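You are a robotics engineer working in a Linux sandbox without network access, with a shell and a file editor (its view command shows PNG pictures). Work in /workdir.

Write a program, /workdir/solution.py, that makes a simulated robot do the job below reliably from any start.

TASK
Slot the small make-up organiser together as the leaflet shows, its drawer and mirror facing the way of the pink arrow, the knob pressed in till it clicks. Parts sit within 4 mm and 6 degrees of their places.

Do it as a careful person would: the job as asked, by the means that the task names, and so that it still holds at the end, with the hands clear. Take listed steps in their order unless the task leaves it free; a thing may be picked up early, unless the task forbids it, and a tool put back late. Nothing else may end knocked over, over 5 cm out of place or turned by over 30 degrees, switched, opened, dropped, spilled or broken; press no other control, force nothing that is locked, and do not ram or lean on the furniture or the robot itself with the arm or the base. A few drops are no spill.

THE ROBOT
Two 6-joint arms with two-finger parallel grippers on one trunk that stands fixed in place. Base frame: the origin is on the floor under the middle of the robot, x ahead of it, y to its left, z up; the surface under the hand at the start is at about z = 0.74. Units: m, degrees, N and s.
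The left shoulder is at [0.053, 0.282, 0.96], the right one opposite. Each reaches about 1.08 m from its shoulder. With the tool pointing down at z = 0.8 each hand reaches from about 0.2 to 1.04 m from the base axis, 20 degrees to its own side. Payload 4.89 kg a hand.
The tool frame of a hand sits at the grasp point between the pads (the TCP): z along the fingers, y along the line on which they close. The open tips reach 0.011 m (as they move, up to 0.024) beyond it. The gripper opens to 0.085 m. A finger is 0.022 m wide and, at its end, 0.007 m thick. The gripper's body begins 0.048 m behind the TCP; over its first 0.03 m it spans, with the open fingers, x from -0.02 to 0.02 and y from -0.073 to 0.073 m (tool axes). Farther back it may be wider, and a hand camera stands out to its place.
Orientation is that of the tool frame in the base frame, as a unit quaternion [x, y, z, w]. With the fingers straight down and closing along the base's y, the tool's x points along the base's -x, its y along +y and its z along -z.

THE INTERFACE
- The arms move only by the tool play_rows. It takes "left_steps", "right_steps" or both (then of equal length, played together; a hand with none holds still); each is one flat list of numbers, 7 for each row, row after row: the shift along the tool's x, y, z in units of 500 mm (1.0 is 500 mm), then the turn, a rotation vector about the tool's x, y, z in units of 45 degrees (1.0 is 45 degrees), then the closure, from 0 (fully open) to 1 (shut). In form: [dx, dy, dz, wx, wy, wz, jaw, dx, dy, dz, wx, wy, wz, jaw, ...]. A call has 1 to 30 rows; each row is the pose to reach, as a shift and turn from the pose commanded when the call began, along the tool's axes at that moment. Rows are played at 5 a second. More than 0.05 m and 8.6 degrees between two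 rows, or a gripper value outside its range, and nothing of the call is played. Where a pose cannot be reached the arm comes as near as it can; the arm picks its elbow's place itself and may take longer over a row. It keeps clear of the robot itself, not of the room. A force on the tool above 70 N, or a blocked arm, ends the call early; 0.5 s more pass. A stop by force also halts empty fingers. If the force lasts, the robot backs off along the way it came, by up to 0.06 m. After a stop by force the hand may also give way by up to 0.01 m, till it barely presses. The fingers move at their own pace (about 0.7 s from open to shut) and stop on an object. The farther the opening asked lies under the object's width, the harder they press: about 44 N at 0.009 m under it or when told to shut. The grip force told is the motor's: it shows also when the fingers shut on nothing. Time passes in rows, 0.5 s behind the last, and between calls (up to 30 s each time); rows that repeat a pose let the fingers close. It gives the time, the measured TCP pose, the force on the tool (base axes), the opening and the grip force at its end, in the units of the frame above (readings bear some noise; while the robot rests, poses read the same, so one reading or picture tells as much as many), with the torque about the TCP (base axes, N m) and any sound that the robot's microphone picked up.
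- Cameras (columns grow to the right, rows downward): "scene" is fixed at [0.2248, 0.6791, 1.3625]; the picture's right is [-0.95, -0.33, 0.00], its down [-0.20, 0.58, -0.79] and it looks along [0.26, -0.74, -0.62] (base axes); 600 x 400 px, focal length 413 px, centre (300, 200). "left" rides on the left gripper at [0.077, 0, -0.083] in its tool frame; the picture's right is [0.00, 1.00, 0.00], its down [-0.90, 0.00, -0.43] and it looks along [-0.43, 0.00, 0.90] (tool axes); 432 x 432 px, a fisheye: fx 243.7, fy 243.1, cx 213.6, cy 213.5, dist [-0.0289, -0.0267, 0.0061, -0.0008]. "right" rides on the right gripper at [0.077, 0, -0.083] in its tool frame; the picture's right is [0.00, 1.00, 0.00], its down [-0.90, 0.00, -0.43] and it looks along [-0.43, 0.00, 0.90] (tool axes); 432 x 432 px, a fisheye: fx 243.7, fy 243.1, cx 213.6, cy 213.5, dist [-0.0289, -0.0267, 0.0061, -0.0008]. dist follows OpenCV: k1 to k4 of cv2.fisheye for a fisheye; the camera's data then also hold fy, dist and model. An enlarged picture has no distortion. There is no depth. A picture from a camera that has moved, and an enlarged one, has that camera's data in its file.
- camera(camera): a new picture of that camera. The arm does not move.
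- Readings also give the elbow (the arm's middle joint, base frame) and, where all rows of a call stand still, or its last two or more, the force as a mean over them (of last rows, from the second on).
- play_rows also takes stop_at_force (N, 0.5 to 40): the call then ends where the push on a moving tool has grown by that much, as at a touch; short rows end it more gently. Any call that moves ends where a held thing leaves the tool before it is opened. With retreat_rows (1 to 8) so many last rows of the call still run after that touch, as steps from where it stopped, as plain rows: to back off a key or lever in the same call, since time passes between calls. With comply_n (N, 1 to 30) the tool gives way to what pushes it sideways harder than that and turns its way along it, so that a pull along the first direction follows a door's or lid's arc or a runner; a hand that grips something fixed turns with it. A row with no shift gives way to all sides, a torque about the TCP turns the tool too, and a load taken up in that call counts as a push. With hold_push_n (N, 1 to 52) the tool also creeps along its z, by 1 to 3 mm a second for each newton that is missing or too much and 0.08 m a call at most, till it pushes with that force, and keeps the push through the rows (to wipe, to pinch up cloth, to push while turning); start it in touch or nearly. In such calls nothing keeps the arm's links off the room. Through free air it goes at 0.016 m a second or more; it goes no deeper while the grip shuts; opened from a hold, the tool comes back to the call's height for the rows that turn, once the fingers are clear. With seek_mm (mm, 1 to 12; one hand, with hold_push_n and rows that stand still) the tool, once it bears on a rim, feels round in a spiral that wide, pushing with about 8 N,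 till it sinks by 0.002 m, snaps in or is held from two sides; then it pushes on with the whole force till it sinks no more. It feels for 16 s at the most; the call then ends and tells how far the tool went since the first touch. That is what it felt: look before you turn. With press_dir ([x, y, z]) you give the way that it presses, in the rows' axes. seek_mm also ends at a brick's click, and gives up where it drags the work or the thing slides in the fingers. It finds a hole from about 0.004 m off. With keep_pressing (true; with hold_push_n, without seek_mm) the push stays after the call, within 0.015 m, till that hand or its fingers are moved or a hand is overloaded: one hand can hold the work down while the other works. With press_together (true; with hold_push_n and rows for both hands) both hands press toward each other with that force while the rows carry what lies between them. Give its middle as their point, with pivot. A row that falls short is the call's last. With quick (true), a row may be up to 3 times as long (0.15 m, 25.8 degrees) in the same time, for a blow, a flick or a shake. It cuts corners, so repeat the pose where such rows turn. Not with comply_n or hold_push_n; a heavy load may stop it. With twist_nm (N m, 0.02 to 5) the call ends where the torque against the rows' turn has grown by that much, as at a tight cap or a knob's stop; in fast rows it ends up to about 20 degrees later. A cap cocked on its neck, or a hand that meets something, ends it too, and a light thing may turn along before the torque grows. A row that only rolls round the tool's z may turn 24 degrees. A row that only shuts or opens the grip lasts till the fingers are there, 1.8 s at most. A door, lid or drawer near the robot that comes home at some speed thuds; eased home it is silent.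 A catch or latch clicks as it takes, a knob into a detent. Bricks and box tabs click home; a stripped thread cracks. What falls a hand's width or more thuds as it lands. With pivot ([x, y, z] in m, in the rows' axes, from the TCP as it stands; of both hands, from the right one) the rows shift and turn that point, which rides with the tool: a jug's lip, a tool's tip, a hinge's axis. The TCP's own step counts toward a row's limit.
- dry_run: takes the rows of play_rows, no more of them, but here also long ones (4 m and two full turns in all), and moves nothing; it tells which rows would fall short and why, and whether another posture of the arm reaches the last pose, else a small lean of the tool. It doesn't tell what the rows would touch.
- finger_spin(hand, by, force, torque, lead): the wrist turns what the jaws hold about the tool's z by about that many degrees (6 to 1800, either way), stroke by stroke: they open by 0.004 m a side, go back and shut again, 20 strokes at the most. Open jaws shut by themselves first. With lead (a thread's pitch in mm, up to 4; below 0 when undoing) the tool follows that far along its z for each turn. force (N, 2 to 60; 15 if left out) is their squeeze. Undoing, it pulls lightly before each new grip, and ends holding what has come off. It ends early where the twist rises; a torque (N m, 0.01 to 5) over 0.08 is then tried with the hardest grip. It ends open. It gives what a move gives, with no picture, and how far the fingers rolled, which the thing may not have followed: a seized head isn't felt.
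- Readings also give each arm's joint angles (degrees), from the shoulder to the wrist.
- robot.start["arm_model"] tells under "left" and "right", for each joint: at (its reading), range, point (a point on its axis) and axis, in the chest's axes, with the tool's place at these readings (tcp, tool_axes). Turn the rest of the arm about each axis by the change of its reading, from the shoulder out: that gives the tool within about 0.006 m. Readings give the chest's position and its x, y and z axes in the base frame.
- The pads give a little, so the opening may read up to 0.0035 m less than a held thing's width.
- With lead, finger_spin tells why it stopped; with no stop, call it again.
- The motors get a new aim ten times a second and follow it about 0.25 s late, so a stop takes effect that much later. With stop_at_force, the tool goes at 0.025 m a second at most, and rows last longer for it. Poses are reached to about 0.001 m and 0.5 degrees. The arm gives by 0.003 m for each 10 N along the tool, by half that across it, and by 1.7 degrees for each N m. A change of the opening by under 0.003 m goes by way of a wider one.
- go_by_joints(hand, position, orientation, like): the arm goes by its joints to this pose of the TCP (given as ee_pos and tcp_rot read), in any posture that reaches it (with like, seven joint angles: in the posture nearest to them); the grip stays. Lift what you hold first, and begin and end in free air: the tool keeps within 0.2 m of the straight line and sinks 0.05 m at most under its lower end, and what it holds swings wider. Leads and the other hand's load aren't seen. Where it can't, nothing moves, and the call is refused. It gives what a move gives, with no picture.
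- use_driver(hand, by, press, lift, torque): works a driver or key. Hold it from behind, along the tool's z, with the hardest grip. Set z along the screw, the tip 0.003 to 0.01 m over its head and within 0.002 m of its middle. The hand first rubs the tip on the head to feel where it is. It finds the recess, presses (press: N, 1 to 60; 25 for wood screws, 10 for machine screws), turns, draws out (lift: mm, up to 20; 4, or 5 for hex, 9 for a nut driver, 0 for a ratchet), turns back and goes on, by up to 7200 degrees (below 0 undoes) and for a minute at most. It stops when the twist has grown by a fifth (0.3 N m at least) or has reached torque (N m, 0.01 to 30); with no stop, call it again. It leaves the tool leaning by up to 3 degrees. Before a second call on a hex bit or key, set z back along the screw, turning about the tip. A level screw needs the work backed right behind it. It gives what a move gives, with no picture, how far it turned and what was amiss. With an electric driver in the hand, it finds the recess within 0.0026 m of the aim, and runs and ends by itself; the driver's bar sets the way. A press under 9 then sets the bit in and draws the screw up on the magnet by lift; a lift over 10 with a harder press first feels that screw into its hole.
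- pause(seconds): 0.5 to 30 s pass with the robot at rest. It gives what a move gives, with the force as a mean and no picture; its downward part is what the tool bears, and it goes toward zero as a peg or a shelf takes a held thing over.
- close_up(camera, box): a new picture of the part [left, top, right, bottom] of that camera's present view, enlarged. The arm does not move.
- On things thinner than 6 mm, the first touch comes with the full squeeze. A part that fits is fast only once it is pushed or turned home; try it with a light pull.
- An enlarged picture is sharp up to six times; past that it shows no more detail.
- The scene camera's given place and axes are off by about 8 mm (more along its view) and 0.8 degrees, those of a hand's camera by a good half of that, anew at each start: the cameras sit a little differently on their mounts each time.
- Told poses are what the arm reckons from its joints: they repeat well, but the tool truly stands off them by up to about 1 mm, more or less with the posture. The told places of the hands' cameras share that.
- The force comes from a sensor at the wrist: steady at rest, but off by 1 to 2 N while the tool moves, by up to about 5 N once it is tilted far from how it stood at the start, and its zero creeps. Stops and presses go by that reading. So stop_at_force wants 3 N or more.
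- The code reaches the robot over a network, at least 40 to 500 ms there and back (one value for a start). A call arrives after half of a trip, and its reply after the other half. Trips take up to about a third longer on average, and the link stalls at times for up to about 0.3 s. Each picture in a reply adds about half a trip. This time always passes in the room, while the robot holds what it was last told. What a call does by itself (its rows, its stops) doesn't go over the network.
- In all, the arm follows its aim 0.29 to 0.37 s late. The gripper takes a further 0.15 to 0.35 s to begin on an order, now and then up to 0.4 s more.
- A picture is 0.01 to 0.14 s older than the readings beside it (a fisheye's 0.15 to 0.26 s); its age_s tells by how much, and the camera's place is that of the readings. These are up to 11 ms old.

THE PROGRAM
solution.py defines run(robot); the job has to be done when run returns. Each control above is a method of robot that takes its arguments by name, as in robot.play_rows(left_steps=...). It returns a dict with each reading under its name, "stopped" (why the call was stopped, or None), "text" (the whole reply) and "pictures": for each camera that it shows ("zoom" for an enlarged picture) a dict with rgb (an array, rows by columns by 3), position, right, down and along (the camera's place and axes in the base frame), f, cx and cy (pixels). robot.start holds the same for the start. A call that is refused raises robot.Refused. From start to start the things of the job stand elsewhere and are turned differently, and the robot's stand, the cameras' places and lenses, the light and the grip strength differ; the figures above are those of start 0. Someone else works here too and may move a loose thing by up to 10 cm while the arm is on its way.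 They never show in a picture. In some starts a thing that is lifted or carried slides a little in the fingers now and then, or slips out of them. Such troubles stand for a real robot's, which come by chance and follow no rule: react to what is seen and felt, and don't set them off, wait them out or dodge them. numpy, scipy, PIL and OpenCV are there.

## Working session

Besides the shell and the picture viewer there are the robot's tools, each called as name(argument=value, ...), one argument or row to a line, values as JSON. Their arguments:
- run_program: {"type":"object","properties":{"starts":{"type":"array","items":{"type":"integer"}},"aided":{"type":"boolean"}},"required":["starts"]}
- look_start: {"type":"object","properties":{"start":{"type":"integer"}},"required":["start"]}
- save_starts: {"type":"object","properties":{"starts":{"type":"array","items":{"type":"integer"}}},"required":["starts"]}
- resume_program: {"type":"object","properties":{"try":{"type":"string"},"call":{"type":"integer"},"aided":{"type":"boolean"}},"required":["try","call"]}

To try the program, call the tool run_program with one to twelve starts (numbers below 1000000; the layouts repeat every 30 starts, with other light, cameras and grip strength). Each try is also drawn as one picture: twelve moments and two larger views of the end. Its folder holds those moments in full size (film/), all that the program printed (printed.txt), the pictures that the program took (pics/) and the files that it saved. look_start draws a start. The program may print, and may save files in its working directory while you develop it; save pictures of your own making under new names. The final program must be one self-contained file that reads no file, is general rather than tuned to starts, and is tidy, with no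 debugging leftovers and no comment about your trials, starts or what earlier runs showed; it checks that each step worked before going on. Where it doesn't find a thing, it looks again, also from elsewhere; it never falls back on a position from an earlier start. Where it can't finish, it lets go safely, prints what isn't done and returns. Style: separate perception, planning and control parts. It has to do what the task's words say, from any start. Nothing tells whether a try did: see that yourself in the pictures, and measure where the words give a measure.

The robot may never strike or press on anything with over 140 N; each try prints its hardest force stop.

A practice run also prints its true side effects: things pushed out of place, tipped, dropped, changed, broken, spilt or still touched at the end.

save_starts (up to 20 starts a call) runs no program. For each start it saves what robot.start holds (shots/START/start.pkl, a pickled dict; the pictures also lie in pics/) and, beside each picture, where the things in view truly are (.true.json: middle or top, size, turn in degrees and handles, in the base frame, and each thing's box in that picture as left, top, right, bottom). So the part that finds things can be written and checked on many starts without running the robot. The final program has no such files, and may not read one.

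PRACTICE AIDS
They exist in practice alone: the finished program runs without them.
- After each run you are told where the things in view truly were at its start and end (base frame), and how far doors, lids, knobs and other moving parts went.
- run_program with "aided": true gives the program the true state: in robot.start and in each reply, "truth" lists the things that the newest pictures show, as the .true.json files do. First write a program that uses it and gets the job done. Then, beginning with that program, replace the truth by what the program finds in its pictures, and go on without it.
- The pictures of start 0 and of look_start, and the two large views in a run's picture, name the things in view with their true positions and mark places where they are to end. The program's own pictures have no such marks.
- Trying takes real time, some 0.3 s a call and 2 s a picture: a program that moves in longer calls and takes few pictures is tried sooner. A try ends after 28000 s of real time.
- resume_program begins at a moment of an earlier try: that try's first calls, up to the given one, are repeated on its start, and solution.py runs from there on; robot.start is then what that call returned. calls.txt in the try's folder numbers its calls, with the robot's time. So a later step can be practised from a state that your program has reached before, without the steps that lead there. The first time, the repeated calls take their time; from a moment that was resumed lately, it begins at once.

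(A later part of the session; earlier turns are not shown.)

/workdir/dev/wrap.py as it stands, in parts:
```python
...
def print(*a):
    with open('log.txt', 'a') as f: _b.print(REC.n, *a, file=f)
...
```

run_program(
  starts=[127,158,219,252,316,347,408,507,568,629,723,805],
)

```text
start 127: the program ran to its end; ended at 1055 s after 506 calls; force stops 0; side effects: none; picture: runs/028_start127/film.png
truly, at the start (base frame, m): white organiser floor middle [0.414, -0.121, 0.745], turned -98.0 degrees; low white side middle [0.427, 0.139, 0.789], turned -83.0 degrees; low white side middle [0.466, 0.144, 0.789], turned -83.0 degrees; tall white wall middle [0.506, 0.149, 0.82], turned -83.0 degrees; tall white wall middle [0.546, 0.153, 0.82], turned -83.0 degrees; pink pocket front middle [0.45, -0.322, 0.778], turned -87.0 degrees; lilac divider middle [0.525, -0.318, 0.789], turned -87.0 degrees; pink pocket front middle [0.488, -0.32, 0.778], turned -87.0 degrees; lilac divider middle [0.563, -0.317, 0.789], turned -87.0 degrees; long pink back middle [0.553, -0.099, 0.794], turned -94.0 degrees; small organiser drawer middle [0.304, -0.326, 0.762], turned -76.0 degrees; lilac drawer cover middle [0.301, 0.18, 0.752], turned -151.0 degrees; cat-ear mirror middle [0.412, -0.323, 0.779], turned -87.0 degrees; gold drawer knob middle [0.42, 0.031, 0.751], turned 127.0 degrees; leaflet middle [0.727, -0.073, 0.873], turned -87.0 degrees; narrow panel rack middle [0.488, -0.32, 0.754], turned -87.0 degrees
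truly, at the end (base frame, m): white organiser floor middle [0.423, -0.123, 0.745], turned -98.0 degrees; low white side middle [0.408, -0.229, 0.785], turned -8.0 degrees; low white side middle [0.437, -0.016, 0.785], turned -8.0 degrees; tall white wall middle [0.417, -0.165, 0.816], turned -8.0 degrees; tall white wall middle [0.429, -0.08, 0.816], turned -8.0 degrees; pink pocket front middle [0.359, -0.19, 0.774], turned -98.0 degrees; lilac divider middle [0.412, -0.197, 0.785], turned -98.0 degrees; pink pocket front middle [0.38, -0.041, 0.774], turned -98.0 degrees; lilac divider middle [0.433, -0.048, 0.785], turned -98.0 degrees; long pink back middle [0.479, -0.13, 0.798], turned 82.0 degrees; small organiser drawer middle [0.418, -0.122, 0.772], turned -98.0 degrees; lilac drawer cover middle [0.418, -0.122, 0.808], turned -98.0 degrees; cat-ear mirror middle [0.442, -0.125, 0.874], turned -98.0 degrees; gold drawer knob middle [0.352, -0.113, 0.772], turned -98.0 degrees; narrow panel rack middle [0.49, -0.32, 0.754], turned -88.0 degrees; wide panel rack middle [0.487, 0.146, 0.754], turned -84.0 degrees
Trying again: the cover is not where it was.
The organiser is assembled.

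start 158: the program ran to its end; ended at 965 s after 495 calls; force stops 0; side effects: none; picture: runs/028_start158/film.png
truly, at the start (base frame, m): white organiser floor middle [0.456, 0.101, 0.745], turned -93.0 degrees; low white side middle [0.501, 0.343, 0.789], turned -92.0 degrees; low white side middle [0.541, 0.342, 0.789], turned -92.0 degrees; tall white wall middle [0.581, 0.341, 0.82], turned -92.0 degrees; tall white wall middle [0.621, 0.34, 0.82], turned -92.0 degrees; pink pocket front middle [0.538, -0.099, 0.778], turned -89.0 degrees; lilac divider middle [0.614, -0.098, 0.789], turned -89.0 degrees; pink pocket front middle [0.576, -0.098, 0.778], turned -89.0 degrees; lilac divider middle [0.652, -0.097, 0.789], turned -89.0 degrees; long pink back middle [0.621, 0.103, 0.794], turned -89.0 degrees; small organiser drawer middle [0.387, -0.104, 0.762], turned -105.0 degrees; lilac drawer cover middle [0.346, 0.325, 0.752], turned 144.0 degrees; cat-ear mirror middle [0.5, -0.1, 0.779], turned -89.0 degrees; gold drawer knob middle [0.498, -0.191, 0.751], turned 0.0 degrees; narrow panel rack middle [0.576, -0.098, 0.754], turned -89.0 degrees; wide panel rack middle [0.561, 0.341, 0.754], turned -92.0 degrees
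truly, at the end (base frame, m): white organiser floor middle [0.464, 0.1, 0.745], turned -93.0 degrees; low white side middle [0.46, -0.008, 0.785], turned -3.0 degrees; low white side middle [0.469, 0.207, 0.785], turned -3.0 degrees; tall white wall middle [0.463, 0.057, 0.816], turned -3.0 degrees; tall white wall middle [0.466, 0.142, 0.816], turned -3.0 degrees; pink pocket front middle [0.407, 0.027, 0.774], turned -93.0 degrees; lilac divider middle [0.461, 0.024, 0.785], turned -93.0 degrees; pink pocket front middle [0.414, 0.177, 0.774], turned -93.0 degrees; lilac divider middle [0.468, 0.175, 0.785], turned -93.0 degrees; long pink back middle [0.521, 0.097, 0.798], turned 87.0 degrees; small organiser drawer middle [0.459, 0.1, 0.772], turned -93.0 degrees; lilac drawer cover middle [0.459, 0.1, 0.808], turned -93.0 degrees; cat-ear mirror middle [0.483, 0.098, 0.874], turned -93.0 degrees; gold drawer knob middle [0.393, 0.103, 0.772], turned -93.0 degrees; wide panel rack middle [0.561, 0.341, 0.754], turned -92.0 degrees; narrow panel rack middle [0.576, -0.098, 0.754], turned -88.0 degrees
Trying again: the knob is not where it was.
Trying again: the knob has slipped out of the fingers.
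The organiser is assembled.

start 219: the program ran to its end; ended at 872 s after 441 calls; force stops 0; side effects: none; picture: runs/028_start219/film.png
truly, at the start (base frame, m): white organiser floor middle [0.413, -0.011, 0.745], turned -86.0 degrees; low white side middle [0.507, 0.233, 0.789], turned -97.0 degrees; low white side middle [0.547, 0.229, 0.789], turned -97.0 degrees; tall white wall middle [0.586, 0.224, 0.82], turned -97.0 degrees; tall white wall middle [0.626, 0.219, 0.82], turned -97.0 degrees; pink pocket front middle [0.439, -0.209, 0.778], turned -94.0 degrees; lilac divider middle [0.515, -0.214, 0.789], turned -94.0 degrees; pink pocket front middle [0.477, -0.212, 0.778], turned -94.0 degrees; lilac divider middle [0.553, -0.217, 0.789], turned -94.0 degrees; long pink back middle [0.571, -0.012, 0.794], turned -85.0 degrees; small organiser drawer middle [0.284, -0.225, 0.762], turned -83.0 degrees; lilac drawer cover middle [0.367, 0.197, 0.752], turned 87.0 degrees; cat-ear mirror middle [0.402, -0.206, 0.779], turned -94.0 degrees; gold drawer knob middle [0.322, -0.005, 0.752], turned -170.0 degrees; wide panel rack middle [0.567, 0.226, 0.754], turned -97.0 degrees; leaflet middle [0.768, -0.023, 0.873], turned -90.0 degrees
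truly, at the end (base frame, m): white organiser floor middle [0.42, -0.01, 0.745], turned -86.0 degrees; low white side middle [0.427, -0.117, 0.785], turned 4.0 degrees; low white side middle [0.412, 0.097, 0.785], turned 4.0 degrees; tall white wall middle [0.423, -0.052, 0.816], turned 4.0 degrees; tall white wall middle [0.417, 0.033, 0.816], turned 4.0 degrees; pink pocket front middle [0.371, -0.089, 0.774], turned -86.0 degrees; lilac divider middle [0.425, -0.085, 0.785], turned -86.0 degrees; pink pocket front middle [0.361, 0.061, 0.774], turned -86.0 degrees; lilac divider middle [0.414, 0.065, 0.785], turned -86.0 degrees; long pink back middle [0.477, -0.006, 0.798], turned 94.0 degrees; small organiser drawer middle [0.415, -0.011, 0.772], turned -86.0 degrees; lilac drawer cover middle [0.415, -0.01, 0.808], turned -86.0 degrees; cat-ear mirror middle [0.439, -0.009, 0.874], turned -86.0 degrees; gold drawer knob middle [0.349, -0.016, 0.772], turned -86.0 degrees; wide panel rack middle [0.566, 0.226, 0.754], turned -97.0 degrees; narrow panel rack middle [0.478, -0.212, 0.754], turned -94.0 degrees
The organiser is assembled.

start 252: the program ran to its end; ended at 897 s after 452 calls; force stops 0; side effects: none; picture: runs/028_start252/film.png
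truly, at the start (base frame, m): white organiser floor middle [0.465, 0.045, 0.745], turned -90.0 degrees; low white side middle [0.478, 0.256, 0.789], turned -79.0 degrees; low white side middle [0.517, 0.264, 0.789], turned -79.0 degrees; tall white wall middle [0.556, 0.272, 0.82], turned -79.0 degrees; tall white wall middle [0.596, 0.28, 0.82], turned -79.0 degrees; pink pocket front middle [0.487, -0.14, 0.778], turned -91.0 degrees; lilac divider middle [0.563, -0.141, 0.789], turned -91.0 degrees; pink pocket front middle [0.525, -0.141, 0.778], turned -91.0 degrees; lilac divider middle [0.601, -0.142, 0.789], turned -91.0 degrees; long pink back middle [0.594, 0.048, 0.794], turned -84.0 degrees; small organiser drawer middle [0.348, -0.184, 0.762], turned -89.0 degrees; lilac drawer cover middle [0.375, 0.262, 0.752], turned -3.0 degrees; cat-ear mirror middle [0.449, -0.14, 0.779], turned -91.0 degrees; gold drawer knob middle [0.287, 0.216, 0.751], turned 132.0 degrees; narrow panel rack middle [0.525, -0.141, 0.754], turned -91.0 degrees; grey eyeshadow pan middle [0.578, -0.468, 0.747], turned -97.0 degrees
truly, at the end (base frame, m): white organiser floor middle [0.473, 0.045, 0.745], turned -90.0 degrees; low white side middle [0.474, -0.063, 0.785], turned 0.0 degrees; low white side middle [0.472, 0.152, 0.785], turned 0.0 degrees; tall white wall middle [0.473, 0.002, 0.816], turned 0.0 degrees; tall white wall middle [0.473, 0.087, 0.816], turned 0.0 degrees; pink pocket front middle [0.42, -0.031, 0.774], turned -90.0 degrees; lilac divider middle [0.473, -0.031, 0.785], turned -90.0 degrees; pink pocket front middle [0.419, 0.119, 0.774], turned -90.0 degrees; lilac divider middle [0.473, 0.12, 0.785], turned -90.0 degrees; long pink back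 middle [0.53, 0.045, 0.798], turned -90.0 degrees; small organiser drawer middle [0.468, 0.045, 0.772], turned -90.0 degrees; lilac drawer cover middle [0.468, 0.045, 0.808], turned -90.0 degrees; cat-ear mirror middle [0.492, 0.045, 0.874], turned -89.0 degrees; gold drawer knob middle [0.402, 0.045, 0.772], turned -90.0 degrees; wide panel rack middle [0.537, 0.268, 0.754], turned -79.0 degrees; green muslin cloth middle [0.658, 0.469, 0.757], its own corners [[0.662, 0.567, 0.742], [0.725, 0.549, 0.741], [0.774, 0.417, 0.753], [0.566, 0.456, 0.744]], 31% lying open
The organiser is assembled.

start 316: the program ran to its end; ended at 847 s after 441 calls; force stops 0; side effects: none; picture: runs/028_start316/film.png
truly, at the start (base frame, m): white organiser floor middle [0.433, 0.048, 0.745], turned -85.0 degrees; low white side middle [0.387, 0.259, 0.789], turned -79.0 degrees; low white side middle [0.427, 0.267, 0.789], turned -79.0 degrees; tall white wall middle [0.466, 0.274, 0.82], turned -79.0 degrees; tall white wall middle [0.505, 0.282, 0.82], turned -79.0 degrees; pink pocket front middle [0.434, -0.146, 0.778], turned -92.0 degrees; lilac divider middle [0.51, -0.148, 0.789], turned -92.0 degrees; pink pocket front middle [0.472, -0.147, 0.778], turned -92.0 degrees; lilac divider middle [0.548, -0.15, 0.789], turned -92.0 degrees; long pink back middle [0.561, 0.041, 0.794], turned -90.0 degrees; small organiser drawer middle [0.286, -0.182, 0.762], turned -102.0 degrees; lilac drawer cover middle [0.275, 0.297, 0.752], turned 8.0 degrees; cat-ear mirror middle [0.396, -0.145, 0.779], turned -92.0 degrees; gold drawer knob middle [0.253, -0.098, 0.751], turned -123.0 degrees; pink eyeshadow pan middle [0.594, -0.468, 0.747],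 turned -93.0 degrees; leaflet middle [0.713, 0.069, 0.873], turned -96.0 degrees
truly, at the end (base frame, m): white organiser floor middle [0.438, 0.048, 0.745], turned -85.0 degrees; low white side middle [0.447, -0.059, 0.785], turned 5.0 degrees; low white side middle [0.429, 0.156, 0.785], turned 5.0 degrees; tall white wall middle [0.441, 0.006, 0.816], turned 5.0 degrees; tall white wall middle [0.434, 0.091, 0.816], turned 5.0 degrees; pink pocket front middle [0.39, -0.031, 0.774], turned -85.0 degrees; lilac divider middle [0.444, -0.027, 0.785], turned -85.0 degrees; pink pocket front middle [0.378, 0.119, 0.774], turned -85.0 degrees; lilac divider middle [0.432, 0.123, 0.785], turned -85.0 degrees; long pink back middle [0.495, 0.053, 0.798], turned -85.0 degrees; small organiser drawer middle [0.433, 0.048, 0.772], turned -85.0 degrees; lilac drawer cover middle [0.432, 0.048, 0.808], turned -85.0 degrees; cat-ear mirror middle [0.457, 0.05, 0.874], turned -85.0 degrees; gold drawer knob middle [0.367, 0.043, 0.772], turned 95.0 degrees; green muslin cloth middle [0.608, 0.469, 0.757], its own corners [[0.612, 0.567, 0.742], [0.675, 0.549, 0.741], [0.724, 0.417, 0.753], [0.516, 0.456, 0.744]], 31% lying open; leaflet middle [0.713, 0.069, 0.873], turned -96.0 degrees
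The organiser is assembled.

start 347: the program ran to its end; ended at 1014 s after 462 calls; force stops 0; side effects: none; picture: runs/028_start347/film.png
truly, at the start (base frame, m): white organiser floor middle [0.409, 0.003, 0.745], turned -100.0 degrees; low white side middle [0.47, 0.23, 0.789], turned -91.0 degrees; low white side middle [0.51, 0.229, 0.789], turned -91.0 degrees; tall white wall middle [0.55, 0.228, 0.82], turned -91.0 degrees; tall white wall middle [0.59, 0.227, 0.82], turned -91.0 degrees; pink pocket front middle [0.444, -0.22, 0.778], turned -99.0 degrees; lilac divider middle [0.52, -0.231, 0.789], turned -99.0 degrees; pink pocket front middle [0.482, -0.225, 0.778], turned -99.0 degrees; lilac divider middle [0.557, -0.237, 0.789], turned -99.0 degrees; long pink back middle [0.597, 0.002, 0.794], turned -105.0 degrees; small organiser drawer middle [0.297, -0.223, 0.762], turned -110.0 degrees; lilac drawer cover middle [0.361, 0.315, 0.752], turned 101.0 degrees; cat-ear mirror middle [0.407, -0.214, 0.779], turned -99.0 degrees; gold drawer knob middle [0.24, -0.132, 0.751], turned 170.0 degrees; wide panel rack middle [0.53, 0.229, 0.754], turned -91.0 degrees; leaflet middle [0.782, 0.082, 0.873], turned -89.0 degrees
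truly, at the end (base frame, m): white organiser floor middle [0.412, 0.0, 0.745], turned -100.0 degrees; low white side middle [0.394, -0.106, 0.785], turned -10.0 degrees; low white side middle [0.431, 0.106, 0.785], turned -10.0 degrees; tall white wall middle [0.405, -0.042, 0.816], turned -10.0 degrees; tall white wall middle [0.42, 0.042, 0.816], turned -10.0 degrees; pink pocket front middle [0.346, -0.065, 0.774], turned -100.0 degrees; lilac divider middle [0.399, -0.074, 0.785], turned -100.0 degrees; pink pocket front middle [0.372, 0.083, 0.774], turned -100.0 degrees; lilac divider middle [0.425, 0.074, 0.785], turned -100.0 degrees; long pink back middle [0.468, -0.01, 0.798], turned 80.0 degrees; small organiser drawer middle [0.407, 0.0, 0.772], turned -100.0 degrees; lilac drawer cover middle [0.407, 0.0, 0.808], turned -100.0 degrees; cat-ear mirror middle [0.431, -0.003, 0.874], turned -100.0 degrees; gold drawer knob middle [0.342, 0.012, 0.772], turned -100.0 degrees; wide panel rack middle [0.53, 0.229, 0.754], turned -91.0 degrees; narrow panel rack middle [0.482, -0.225, 0.754], turned -98.0 degrees
The organiser is assembled.

start 408: the program ran to its end; ended at 1058 s after 443 calls; force stops 0; side effects: none; picture: runs/028_start408/film.png
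truly, at the start (base frame, m): white organiser floor middle [0.451, 0.006, 0.745], turned -93.0 degrees; low white side middle [0.462, 0.223, 0.789], turned -91.0 degrees; low white side middle [0.502, 0.222, 0.789], turned -91.0 degrees; tall white wall middle [0.542, 0.222, 0.82], turned -91.0 degrees; tall white wall middle [0.582, 0.221, 0.82], turned -91.0 degrees; pink pocket front middle [0.521, -0.227, 0.778], turned -92.0 degrees; lilac divider middle [0.597, -0.229, 0.789], turned -92.0 degrees; pink pocket front middle [0.559, -0.228, 0.778], turned -92.0 degrees; lilac divider middle [0.635, -0.23, 0.789], turned -92.0 degrees; long pink back middle [0.571, -0.045, 0.794], turned -93.0 degrees; small organiser drawer middle [0.364, -0.24, 0.762], turned -90.0 degrees; lilac drawer cover middle [0.34, 0.319, 0.752], turned 5.0 degrees; cat-ear mirror middle [0.483, -0.226, 0.779], turned -92.0 degrees; gold drawer knob middle [0.514, -0.138, 0.751], turned 98.0 degrees; wide panel rack middle [0.522, 0.222, 0.754], turned -91.0 degrees; long panel rack middle [0.571, -0.045, 0.752], turned -93.0 degrees
truly, at the end (base frame, m): white organiser floor middle [0.457, 0.002, 0.745], turned -93.0 degrees; low white side middle [0.451, -0.105, 0.785], turned -3.0 degrees; low white side middle [0.462, 0.109, 0.785], turned -3.0 degrees; tall white wall middle [0.455, -0.041, 0.816], turned -3.0 degrees; tall white wall middle [0.459, 0.045, 0.816], turned -3.0 degrees; pink pocket front middle [0.399, -0.07, 0.774], turned -93.0 degrees; lilac divider middle [0.453, -0.073, 0.785], turned -93.0 degrees; pink pocket front middle [0.406, 0.08, 0.774], turned -93.0 degrees; lilac divider middle [0.46, 0.077, 0.785], turned -93.0 degrees; long pink back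 middle [0.514, -0.001, 0.798], turned 87.0 degrees; small organiser drawer middle [0.452, 0.002, 0.772], turned -93.0 degrees; lilac drawer cover middle [0.451, 0.002, 0.808], turned -93.0 degrees; cat-ear mirror middle [0.476, 0.001, 0.874], turned -93.0 degrees; gold drawer knob middle [0.386, 0.005, 0.772], turned -93.0 degrees; narrow panel rack middle [0.56, -0.228, 0.754], turned -91.0 degrees; wide panel rack middle [0.523, 0.222, 0.754], turned -91.0 degrees
The organiser is assembled.

start 507: the program ran to its end; ended at 908 s after 476 calls; force stops 0; side effects: none; picture: runs/028_start507/film.png
truly, at the start (base frame, m): white organiser floor middle [0.406, 0.017, 0.745], turned -91.0 degrees; low white side middle [0.419, 0.232, 0.789], turned -94.0 degrees; low white side middle [0.459, 0.229, 0.789], turned -94.0 degrees; tall white wall middle [0.499, 0.226, 0.82], turned -94.0 degrees; tall white wall middle [0.539, 0.223, 0.82], turned -94.0 degrees; pink pocket front middle [0.456, -0.221, 0.778], turned -89.0 degrees; lilac divider middle [0.532, -0.22, 0.789], turned -89.0 degrees; pink pocket front middle [0.494, -0.221, 0.778], turned -89.0 degrees; lilac divider middle [0.57, -0.22, 0.789], turned -89.0 degrees; long pink back middle [0.564, -0.036, 0.794], turned -105.0 degrees; small organiser drawer middle [0.288, -0.213, 0.762], turned -88.0 degrees; lilac drawer cover middle [0.303, 0.227, 0.752], turned 174.0 degrees; cat-ear mirror middle [0.418, -0.222, 0.779], turned -89.0 degrees; gold drawer knob middle [0.367, 0.06, 0.757], turned -28.0 degrees; narrow panel rack middle [0.494, -0.221, 0.754], turned -89.0 degrees; pink eyeshadow pan middle [0.594, -0.518, 0.747], turned -93.0 degrees
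truly, at the end (base frame, m): white organiser floor middle [0.412, 0.018, 0.745], turned -91.0 degrees; low white side middle [0.41, -0.089, 0.785], turned -1.0 degrees; low white side middle [0.413, 0.126, 0.785], turned -1.0 degrees; tall white wall middle [0.411, -0.024, 0.816], turned -1.0 degrees; tall white wall middle [0.413, 0.061, 0.816], turned -1.0 degrees; pink pocket front middle [0.357, -0.056, 0.774], turned -91.0 degrees; lilac divider middle [0.411, -0.057, 0.785], turned -91.0 degrees; pink pocket front middle [0.359, 0.095, 0.774], turned -91.0 degrees; lilac divider middle [0.413, 0.094, 0.785], turned -91.0 degrees; long pink back middle [0.469, 0.018, 0.798], turned 89.0 degrees; small organiser drawer middle [0.407, 0.018, 0.772], turned -91.0 degrees; lilac drawer cover middle [0.406, 0.019, 0.808], turned -91.0 degrees; cat-ear mirror middle [0.431, 0.018, 0.874], turned -91.0 degrees; gold drawer knob middle [0.341, 0.019, 0.772], turned -91.0 degrees; narrow panel rack middle [0.495, -0.221, 0.754], turned -90.0 degrees; wide panel rack middle [0.479, 0.228, 0.754], turned -93.0 degrees
Trying again: the first tall wall has slipped out of the fingers.
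The organiser is assembled.

start 568: the program ran to its end; ended at 865 s after 435 calls; force stops 0; side effects: none; picture: runs/028_start568/film.png
truly, at the start (base frame, m): white organiser floor middle [0.418, 0.013, 0.745], turned -89.0 degrees; low white side middle [0.448, 0.239, 0.789], turned -97.0 degrees; low white side middle [0.488, 0.234, 0.789], turned -97.0 degrees; tall white wall middle [0.527, 0.229, 0.82], turned -97.0 degrees; tall white wall middle [0.567, 0.224, 0.82], turned -97.0 degrees; pink pocket front middle [0.443, -0.203, 0.778], turned -98.0 degrees; lilac divider middle [0.518, -0.214, 0.789], turned -98.0 degrees; pink pocket front middle [0.481, -0.208, 0.778], turned -98.0 degrees; lilac divider middle [0.556, -0.219, 0.789], turned -98.0 degrees; long pink back middle [0.549, -0.017, 0.794], turned -85.0 degrees; small organiser drawer middle [0.294, -0.21, 0.762], turned -82.0 degrees; lilac drawer cover middle [0.311, 0.232, 0.752], turned 23.0 degrees; cat-ear mirror middle [0.405, -0.198, 0.779], turned -98.0 degrees; gold drawer knob middle [0.294, 0.056, 0.751], turned -58.0 degrees; green muslin cloth middle [0.608, 0.419, 0.757], its own corners [[0.612, 0.517, 0.742], [0.675, 0.499, 0.741], [0.724, 0.367, 0.753], [0.516, 0.406, 0.744]], 31% lying open; narrow panel rack middle [0.481, -0.208, 0.754], turned -98.0 degrees
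truly, at the end (base frame, m): white organiser floor middle [0.425, 0.014, 0.745], turned -89.0 degrees; low white side middle [0.426, -0.094, 0.785], turned 1.0 degrees; low white side middle [0.424, 0.121, 0.785], turned 1.0 degrees; tall white wall middle [0.425, -0.029, 0.816], turned 1.0 degrees; tall white wall middle [0.424, 0.057, 0.816], turned 1.0 degrees; pink pocket front middle [0.372, -0.062, 0.774], turned -89.0 degrees; lilac divider middle [0.426, -0.061, 0.785], turned -89.0 degrees; pink pocket front middle [0.37, 0.088, 0.774], turned -89.0 degrees; lilac divider middle [0.424, 0.089, 0.785], turned -89.0 degrees; long pink back middle [0.482, 0.014, 0.798], turned 91.0 degrees; small organiser drawer middle [0.42, 0.014, 0.772], turned -89.0 degrees; lilac drawer cover middle [0.419, 0.014, 0.808], turned -89.0 degrees; cat-ear mirror middle [0.444, 0.014, 0.874], turned -90.0 degrees; gold drawer knob middle [0.354, 0.014, 0.772], turned 91.0 degrees; leaflet middle [0.716, -0.042, 0.873], turned -89.0 degrees; wide panel rack middle [0.507, 0.232, 0.754], turned -97.0 degrees
The organiser is assembled.

start 629: the program ran to its end; ended at 902 s after 451 calls; force stops 0; side effects: none; picture: runs/028_start629/film.png
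truly, at the start (base frame, m): white organiser floor middle [0.395, -0.001, 0.745], turned -93.0 degrees; low white side middle [0.432, 0.249, 0.789], turned -97.0 degrees; low white side middle [0.472, 0.244, 0.789], turned -97.0 degrees; tall white wall middle [0.511, 0.239, 0.82], turned -97.0 degrees; tall white wall middle [0.551, 0.234, 0.82], turned -97.0 degrees; pink pocket front middle [0.447, -0.228, 0.778], turned -94.0 degrees; lilac divider middle [0.523, -0.233, 0.789], turned -94.0 degrees; pink pocket front middle [0.485, -0.231, 0.778], turned -94.0 degrees; lilac divider middle [0.561, -0.236, 0.789], turned -94.0 degrees; long pink back middle [0.579, 0.016, 0.794], turned -100.0 degrees; small organiser drawer middle [0.29, -0.202, 0.762], turned -75.0 degrees; lilac drawer cover middle [0.295, 0.288, 0.752], turned -109.0 degrees; cat-ear mirror middle [0.409, -0.225, 0.779], turned -94.0 degrees; gold drawer knob middle [0.506, -0.135, 0.751], turned -119.0 degrees; wide panel rack middle [0.492, 0.242, 0.754], turned -97.0 degrees; long panel rack middle [0.579, 0.016, 0.752], turned -100.0 degrees
truly, at the end (base frame, m): white organiser floor middle [0.402, -0.001, 0.745], turned -94.0 degrees; low white side middle [0.395, -0.109, 0.785], turned -4.0 degrees; low white side middle [0.408, 0.106, 0.785], turned -4.0 degrees; tall white wall middle [0.399, -0.044, 0.816], turned -4.0 degrees; tall white wall middle [0.405, 0.041, 0.816], turned -4.0 degrees; pink pocket front middle [0.343, -0.073, 0.774], turned -94.0 degrees; lilac divider middle [0.397, -0.076, 0.785], turned -94.0 degrees; pink pocket front middle [0.353, 0.077, 0.774], turned -94.0 degrees; lilac divider middle [0.406, 0.074, 0.785], turned -94.0 degrees; long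 pink back middle [0.459, -0.005, 0.798], turned -94.0 degrees; small organiser drawer middle [0.397, 0.0, 0.772], turned -94.0 degrees; lilac drawer cover middle [0.397, -0.001, 0.808], turned -94.0 degrees; cat-ear mirror middle [0.421, -0.003, 0.874], turned -94.0 degrees; gold drawer knob middle [0.331, 0.004, 0.772], turned 86.0 degrees; narrow panel rack middle [0.487, -0.231, 0.754], turned -95.0 degrees; wide panel rack middle [0.492, 0.242, 0.754], turned -97.0 degrees
The organiser is assembled.

start 723: the program ran to its end; ended at 854 s after 453 calls; force stops 0; side effects: none; picture: runs/028_start723/film.png
truly, at the start (base frame, m): white organiser floor middle [0.415, -0.005, 0.745], turned -90.0 degrees; low white side middle [0.462, 0.218, 0.789], turned -96.0 degrees; low white side middle [0.502, 0.214, 0.789], turned -96.0 degrees; tall white wall middle [0.541, 0.21, 0.82], turned -96.0 degrees; tall white wall middle [0.581, 0.205, 0.82], turned -96.0 degrees; pink pocket front middle [0.455, -0.198, 0.778], turned -85.0 degrees; lilac divider middle [0.531, -0.191, 0.789], turned -85.0 degrees; pink pocket front middle [0.493, -0.194, 0.778], turned -85.0 degrees; lilac divider middle [0.569, -0.187, 0.789], turned -85.0 degrees; long pink back middle [0.558, -0.005, 0.794], turned -84.0 degrees; small organiser drawer middle [0.283, -0.2, 0.762], turned -100.0 degrees; lilac drawer cover middle [0.346, 0.244, 0.752], turned 16.0 degrees; cat-ear mirror middle [0.417, -0.201, 0.779], turned -85.0 degrees; gold drawer knob middle [0.323, -0.296, 0.751], turned -152.0 degrees; wide panel rack middle [0.521, 0.212, 0.754], turned -96.0 degrees; long panel rack middle [0.558, -0.005, 0.752], turned -84.0 degrees
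truly, at the end (base frame, m): white organiser floor middle [0.421, -0.003, 0.745], turned -90.0 degrees; low white side middle [0.42, -0.111, 0.785], turned 0.0 degrees; low white side middle [0.422, 0.105, 0.785], turned 0.0 degrees; tall white wall middle [0.421, -0.046, 0.816], turned 0.0 degrees; tall white wall middle [0.422, 0.04, 0.816], turned 0.0 degrees; pink pocket front middle [0.367, -0.078, 0.774], turned -90.0 degrees; lilac divider middle [0.421, -0.078, 0.785], turned -90.0 degrees; pink pocket front middle [0.368, 0.073, 0.774], turned -90.0 degrees; lilac divider middle [0.422, 0.072, 0.785], turned -90.0 degrees; long pink back middle [0.478, -0.004, 0.798], turned 90.0 degrees; small organiser drawer middle [0.416, -0.003, 0.772], turned -90.0 degrees; lilac drawer cover middle [0.416, -0.003, 0.808], turned -91.0 degrees; cat-ear mirror middle [0.44, -0.003, 0.874], turned -91.0 degrees; gold drawer knob middle [0.35, -0.002, 0.772], turned 90.0 degrees; wide panel rack middle [0.521, 0.212, 0.754], turned -96.0 degrees; narrow panel rack middle [0.491, -0.195, 0.754], turned -85.0 degrees
The organiser is assembled.

start 805: the program ran to its end; ended at 853 s after 442 calls; force stops 0; side effects: none; picture: runs/028_start805/film.png
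truly, at the start (base frame, m): white organiser floor middle [0.473, 0.049, 0.745], turned -92.0 degrees; low white side middle [0.48, 0.282, 0.789], turned -99.0 degrees; low white side middle [0.519, 0.276, 0.789], turned -99.0 degrees; tall white wall middle [0.559, 0.27, 0.82], turned -99.0 degrees; tall white wall middle [0.598, 0.263, 0.82], turned -99.0 degrees; pink pocket front middle [0.496, -0.143, 0.778], turned -85.0 degrees; lilac divider middle [0.572, -0.137, 0.789], turned -85.0 degrees; pink pocket front middle [0.534, -0.14, 0.778], turned -85.0 degrees; lilac divider middle [0.61, -0.134, 0.789], turned -85.0 degrees; long pink back middle [0.607, 0.05, 0.794], turned -91.0 degrees; small organiser drawer middle [0.348, -0.183, 0.762], turned -95.0 degrees; lilac drawer cover middle [0.359, 0.271, 0.752], turned 137.0 degrees; cat-ear mirror middle [0.458, -0.146, 0.779], turned -85.0 degrees; gold drawer knob middle [0.292, 0.067, 0.751], turned 147.0 degrees; wide panel rack middle [0.539, 0.273, 0.754], turned -99.0 degrees; green muslin cloth middle [0.658, 0.469, 0.757], its own corners [[0.662, 0.567, 0.742], [0.725, 0.549, 0.741], [0.774, 0.417, 0.753], [0.566, 0.456, 0.744]], 31% lying open
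truly, at the end (base frame, m): white organiser floor middle [0.479, 0.048, 0.745], turned -93.0 degrees; low white side middle [0.474, -0.06, 0.785], turned -3.0 degrees; low white side middle [0.484, 0.155, 0.785], turned -3.0 degrees; tall white wall middle [0.477, 0.005, 0.816], turned -3.0 degrees; tall white wall middle [0.481, 0.09, 0.816], turned -3.0 degrees; pink pocket front middle [0.422, -0.025, 0.774], turned -93.0 degrees; lilac divider middle [0.475, -0.027, 0.785], turned -93.0 degrees; pink pocket front middle [0.429, 0.125, 0.774], turned -93.0 degrees; lilac divider middle [0.482, 0.123, 0.785], turned -92.0 degrees; long pink back middle [0.536, 0.045, 0.798], turned 87.0 degrees; small organiser drawer middle [0.474, 0.048, 0.772], turned -93.0 degrees; lilac drawer cover middle [0.474, 0.048, 0.808], turned -93.0 degrees; cat-ear mirror middle [0.498, 0.046, 0.874], turned -93.0 degrees; gold drawer knob middle [0.408, 0.051, 0.772], turned 87.0 degrees; wide panel rack middle [0.539, 0.273, 0.754], turned -99.0 degrees; narrow panel rack middle [0.535, -0.139, 0.754], turned -85.0 degrees
The organiser is assembled.
```

```bash
cd /workdir && md5sum solution.py && ls runs/028_start127 && for d in runs/028_*; do echo "== $d"; cat $d/printed.txt; grep -ic click $d/calls.txt; grep -ic thud $d/calls.txt; done; head -5 runs/028_start127/calls.txt; grep -n -i "click" solution.py
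```

```text
1e637c169bbed0d82018d9efa2abbad7  solution.py
calls.txt
film
film.png
pics
printed.txt
solution.py
== runs/028_start127
Trying again: the cover is not where it was.
The organiser is assembled.
0
0
== runs/028_start158
Trying again: the knob is not where it was.
Trying again: the knob has slipped out of the fingers.
The organiser is assembled.
0
0
== runs/028_start219
The organiser is assembled.
0
0
== runs/028_start252
The organiser is assembled.
0
0
== runs/028_start316
The organiser is assembled.
0
0
== runs/028_start347
The organiser is assembled.
0
0
== runs/028_start408
The organiser is assembled.
0
0
== runs/028_start507
Trying again: the first tall wall has slipped out of the fingers.
The organiser is assembled.
0
0
== runs/028_start568
The organiser is assembled.
0
0
== runs/028_start629
The organiser is assembled.
0
0
== runs/028_start723
The organiser is assembled.
0
0
== runs/028_start805
The organiser is assembled.
0
0
1 2.5 s play_rows
2 5.4 s play_rows
3 5.6 s camera
4 7.4 s close_up
5 8.1 s dry_run
2235:            raise Trouble("the knob does not click")
```

View /workdir/runs/028_start158/film.png

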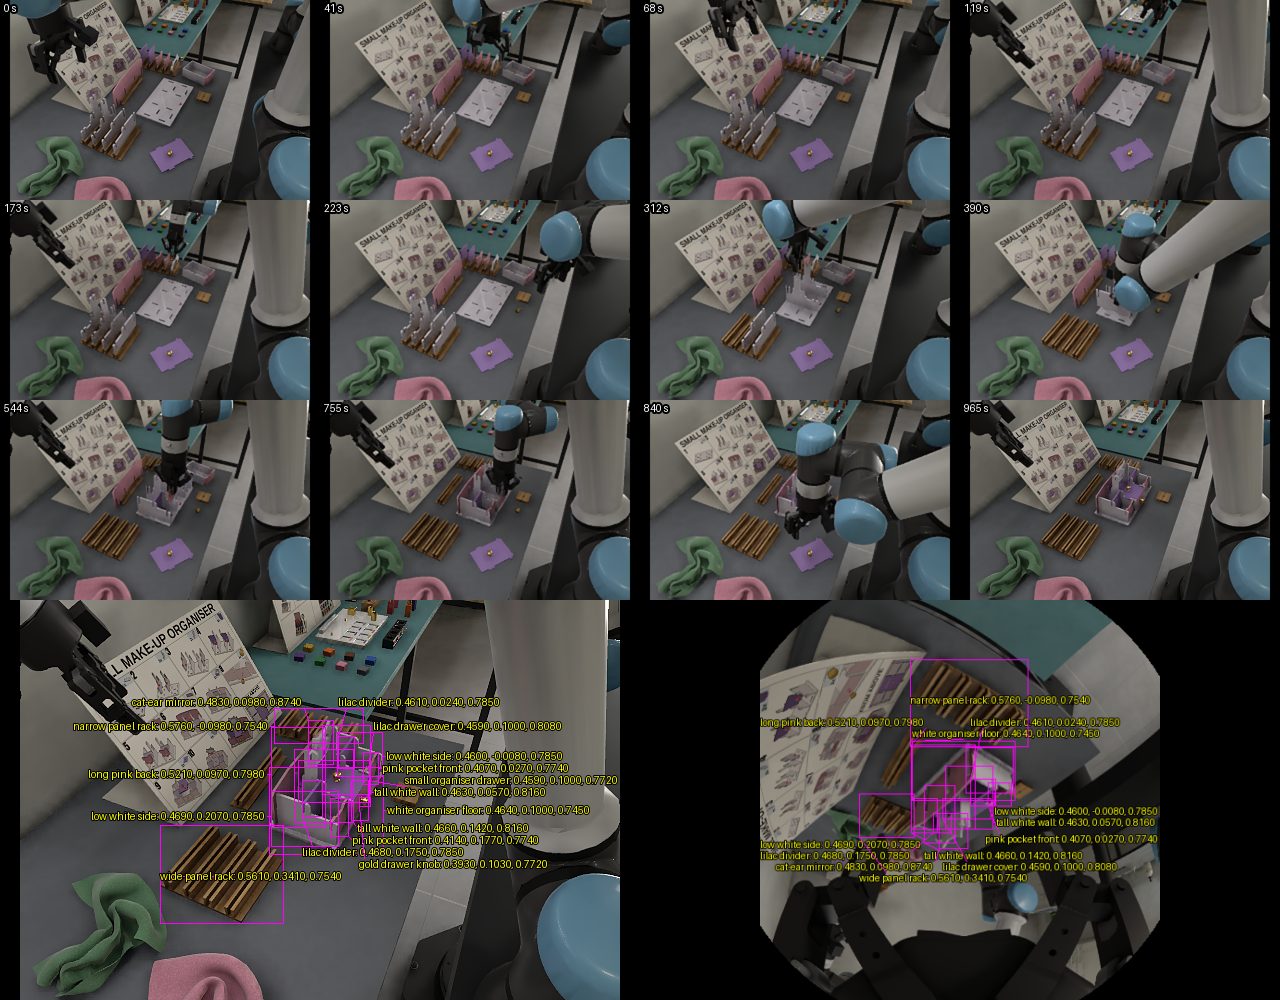

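```bash
cd /workdir && sed -n 2195,2245p solution.py; grep -n '"text"\|sound\|heard' solution.py
cat > /tmp/chk.py <<'E'
import numpy as np
# floor, low, low, tall, tall, front, div, front, div, back, drawer, cover, mirror, knob  (x, y); floor yaw
D={127:(-98,[.423,-.123,.408,-.229,.437,-.016,.417,-.165,.429,-.08,.359,-.19,.412,-.197,.38,-.041,.433,-.048,.479,-.13,.418,-.122,.418,-.122,.442,-.125,.352,-.113]),
158:(-93,[.464,.1,.46,-.008,.469,.207,.463,.057,.466,.142,.407,.027,.461,.024,.414,.177,.468,.175,.521,.097,.459,.1,.459,.1,.483,.098,.393,.103]),
219:(-86,[.42,-.01,.427,-.117,.412,.097,.423,-.052,.417,.033,.371,-.089,.425,-.085,.361,.061,.414,.065,.477,-.006,.415,-.011,.415,-.01,.439,-.009,.349,-.016]),
252:(-90,[.473,.045,.474,-.063,.472,.152,.473,.002,.473,.087,.42,-.031,.473,-.031,.419,.119,.473,.12,.53,.045,.468,.045,.468,.045,.492,.045,.402,.045]),
316:(-85,[.438,.048,.447,-.059,.429,.156,.441,.006,.434,.091,.39,-.031,.444,-.027,.378,.119,.432,.123,.495,.053,.433,.048,.432,.048,.457,.05,.367,.043]),
347:(-100,[.412,0,.394,-.106,.431,.106,.405,-.042,.42,.042,.346,-.065,.399,-.074,.372,.083,.425,.074,.468,-.01,.407,0,.407,0,.431,-.003,.342,.012]),
408:(-93,[.457,.002,.451,-.105,.462,.109,.455,-.041,.459,.045,.399,-.07,.453,-.073,.406,.08,.46,.077,.514,-.001,.452,.002,.451,.002,.476,.001,.386,.005]),
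507:(-91,[.412,.018,.41,-.089,.413,.126,.411,-.024,.413,.061,.357,-.056,.411,-.057,.359,.095,.413,.094,.469,.018,.407,.018,.406,.019,.431,.018,.341,.019]),
568:(-89,[.425,.014,.426,-.094,.424,.121,.425,-.029,.424,.057,.372,-.062,.426,-.061,.37,.088,.424,.089,.482,.014,.42,.014,.419,.014,.444,.014,.354,.014]),
629:(-94,[.402,-.001,.395,-.109,.408,.106,.399,-.044,.405,.041,.343,-.073,.397,-.076,.353,.077,.406,.074,.459,-.005,.397,0,.397,-.001,.421,-.003,.331,.004]),
723:(-90,[.421,-.003,.42,-.111,.422,.105,.421,-.046,.422,.04,.367,-.078,.421,-.078,.368,.073,.422,.072,.478,-.004,.416,-.003,.416,-.003,.44,-.003,.35,-.002]),
805:(-93,[.479,.048,.474,-.06,.484,.155,.477,.005,.481,.09,.422,-.025,.475,-.027,.429,.125,.482,.123,.536,.045,.474,.048,.474,.048,.498,.046,.408,.051])}
R=[]
for s,(yaw,v) in D.items():
    p=np.array(v).reshape(-1,2); a=np.radians(yaw+90)
    R.append((p[1:]-p[0])@np.array([[np.cos(a),-np.sin(a)],[np.sin(a),np.cos(a)]])*1000)
R=np.array(R); m=np.median(R,0); print(np.round(m,1))
for s,r in zip(D,R): print(s, round(np.linalg.norm(r-m,axis=1).max(),1),'mm')
E
python3 /tmp/chk.py; ls runs/028_start507/film; grep -n "open(\|np.load\|imread\|imwrite\|pickle\|truth" solution.py
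```

```text
            lying = abs(knob.world[2, 2]) < 0.25 and knob.world[2, 3] < TABLE_Z + 12 * MM
            choice = lying and self.choose_grasp(knob)
            if choice:
                return choice
            hand, grasp, tool = self.choose_tipping()
            self.take(hand, knob, grasp)
            self.set_down(hand, tool)
        raise Trouble("the knob does not stay on its side")

    def steady(self, hand, pressing):
        """Hold the organiser by its back."""
        back = self.scene.back
        grasps = ranked_steadyings(self.scene, pressing, hand.sign)
        grasp = next((each for each in grasps if self.rig.can_visit(hand, back.world @ each.tool)), None)
        if grasp is None:
            raise Trouble("the back is out of reach")
        self.rig.travel(hand, shift(z=0.07) @ back.world @ grasp.tool)
        self.lookout.track(hand, self.scene.floor)
        hand.move(shift(z=0.06) @ back.world @ grasp.tool, opening=grasp.width + PLAY, rest=3)
        if not hand.feel(back.world @ grasp.tool):
            self.lookout.lose(self.scene.floor)
        hand.grip(0)
        if not hand.grips(grasp.width):
            self.lookout.lose(self.scene.floor)

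    def press_in(self, knob):
        hand = self.rig.holding(knob)
        other, start = self.rig.other(hand), knob.entry + HOVER / 2
        self.rig.stand_by(other)
        self.rig.cross_over(hand, self.over_goal(knob, start))
        self.lookout.measure(hand)
        self.steady(other, self.over_goal(knob, 0))
        self.rig.travel(hand, self.over_goal(knob, start))
        for force in KNOB_PUSHES:
            self.lookout.measure_hole(hand)
            hand.move(self.over_goal(knob, knob.entry + MM), step=4 * MM)
            if hand.press(-knob.world[:3, 2], force):
                break
            hand.move(pose(knob.world[:3, 2] * start) @ hand.aim, step=4 * MM)
        else:
            raise Trouble("the knob does not click")
        for each in (hand, other):
            each.let_go(self.scene.drawer)
        self.scene.drawer.local, knob.local = DRAWER_SHUT, KNOB_SEAT
        for each in (other, hand):
            self.leave(each)

    def choose_push(self):
        """A hand, and a pose before the knob from which its shut fingers can push the drawer home."""
        knob = self.scene.knob
        for hand in self.rig.nearest_first(knob.world):
1547:        return "fall short" not in reply["text"]
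1564:        failed = not touched and (reply["stopped"] or "out of reach" in reply["text"])
1604:        return "snap" in reply["text"]
[[-1.000e-01 -1.078e+02]
 [-6.000e-01  1.072e+02]
 [ 0.000e+00 -4.300e+01]
 [-0.000e+00  4.300e+01]
 [-5.390e+01 -7.530e+01]
 [-0.000e+00 -7.510e+01]
 [-5.400e+01  7.490e+01]
 [-2.000e-01  7.510e+01]
 [ 5.700e+01 -0.000e+00]
 [-5.000e+00 -0.000e+00]
 [-5.000e+00  0.000e+00]
 [ 1.910e+01 -0.000e+00]
 [-7.110e+01 -1.000e-01]]
127 1.1 mm
158 1.8 mm
219 0.9 mm
252 1.1 mm
316 1.6 mm
347 1.0 mm
408 1.1 mm
507 1.4 mm
568 1.5 mm
629 1.1 mm
723 1.8 mm
805 1.0 mm
00_0s.png
01_39s.png
02_64s.png
03_102s.png
04_146s.png
05_210s.png
06_298s.png
07_379s.png
08_529s.png
09_735s.png
10_818s.png
11_908s.png
```

View /workdir/runs/028_start507/film.png

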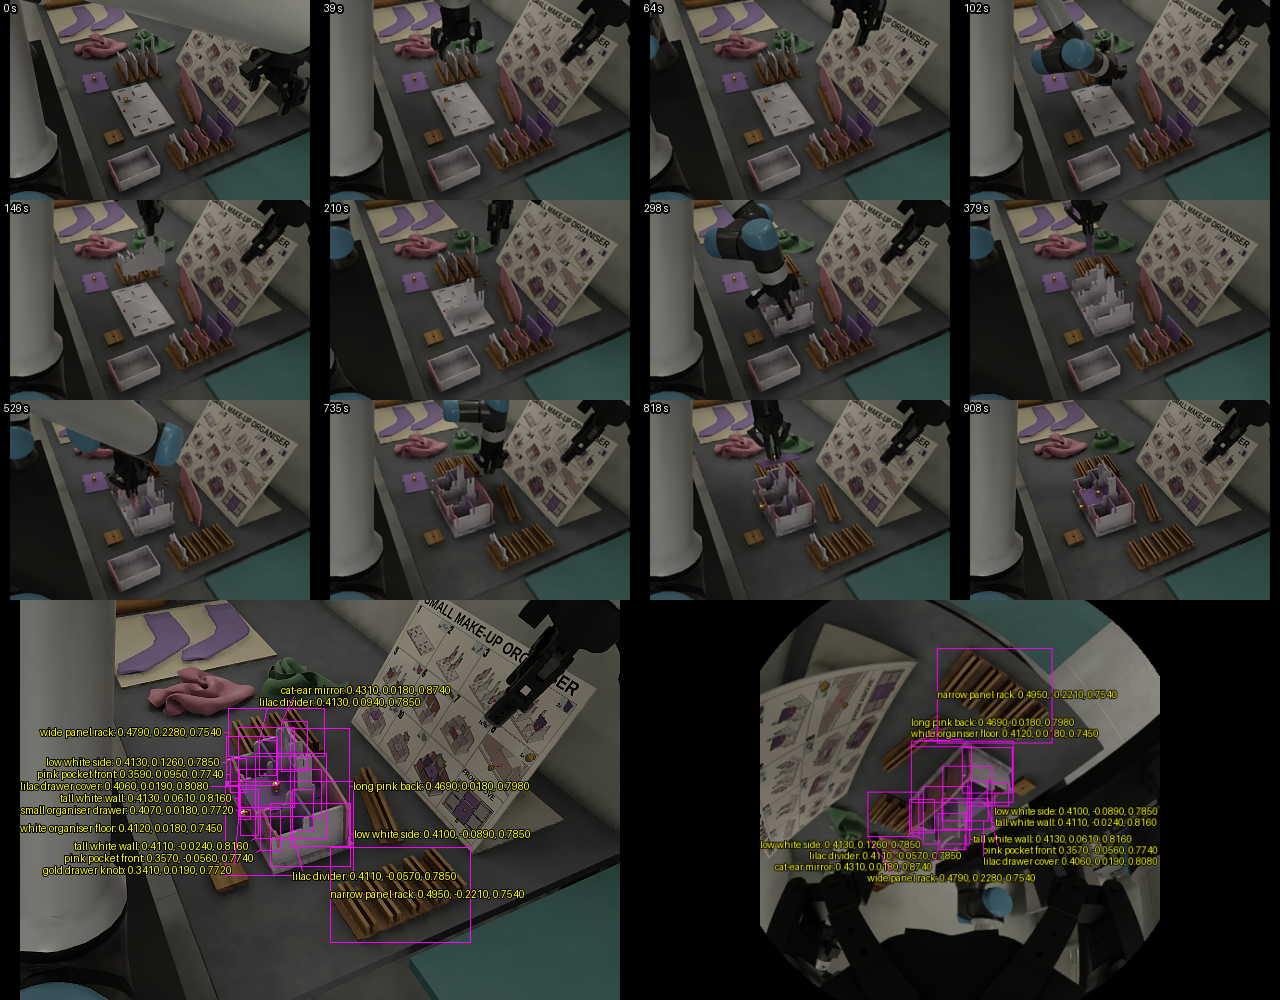

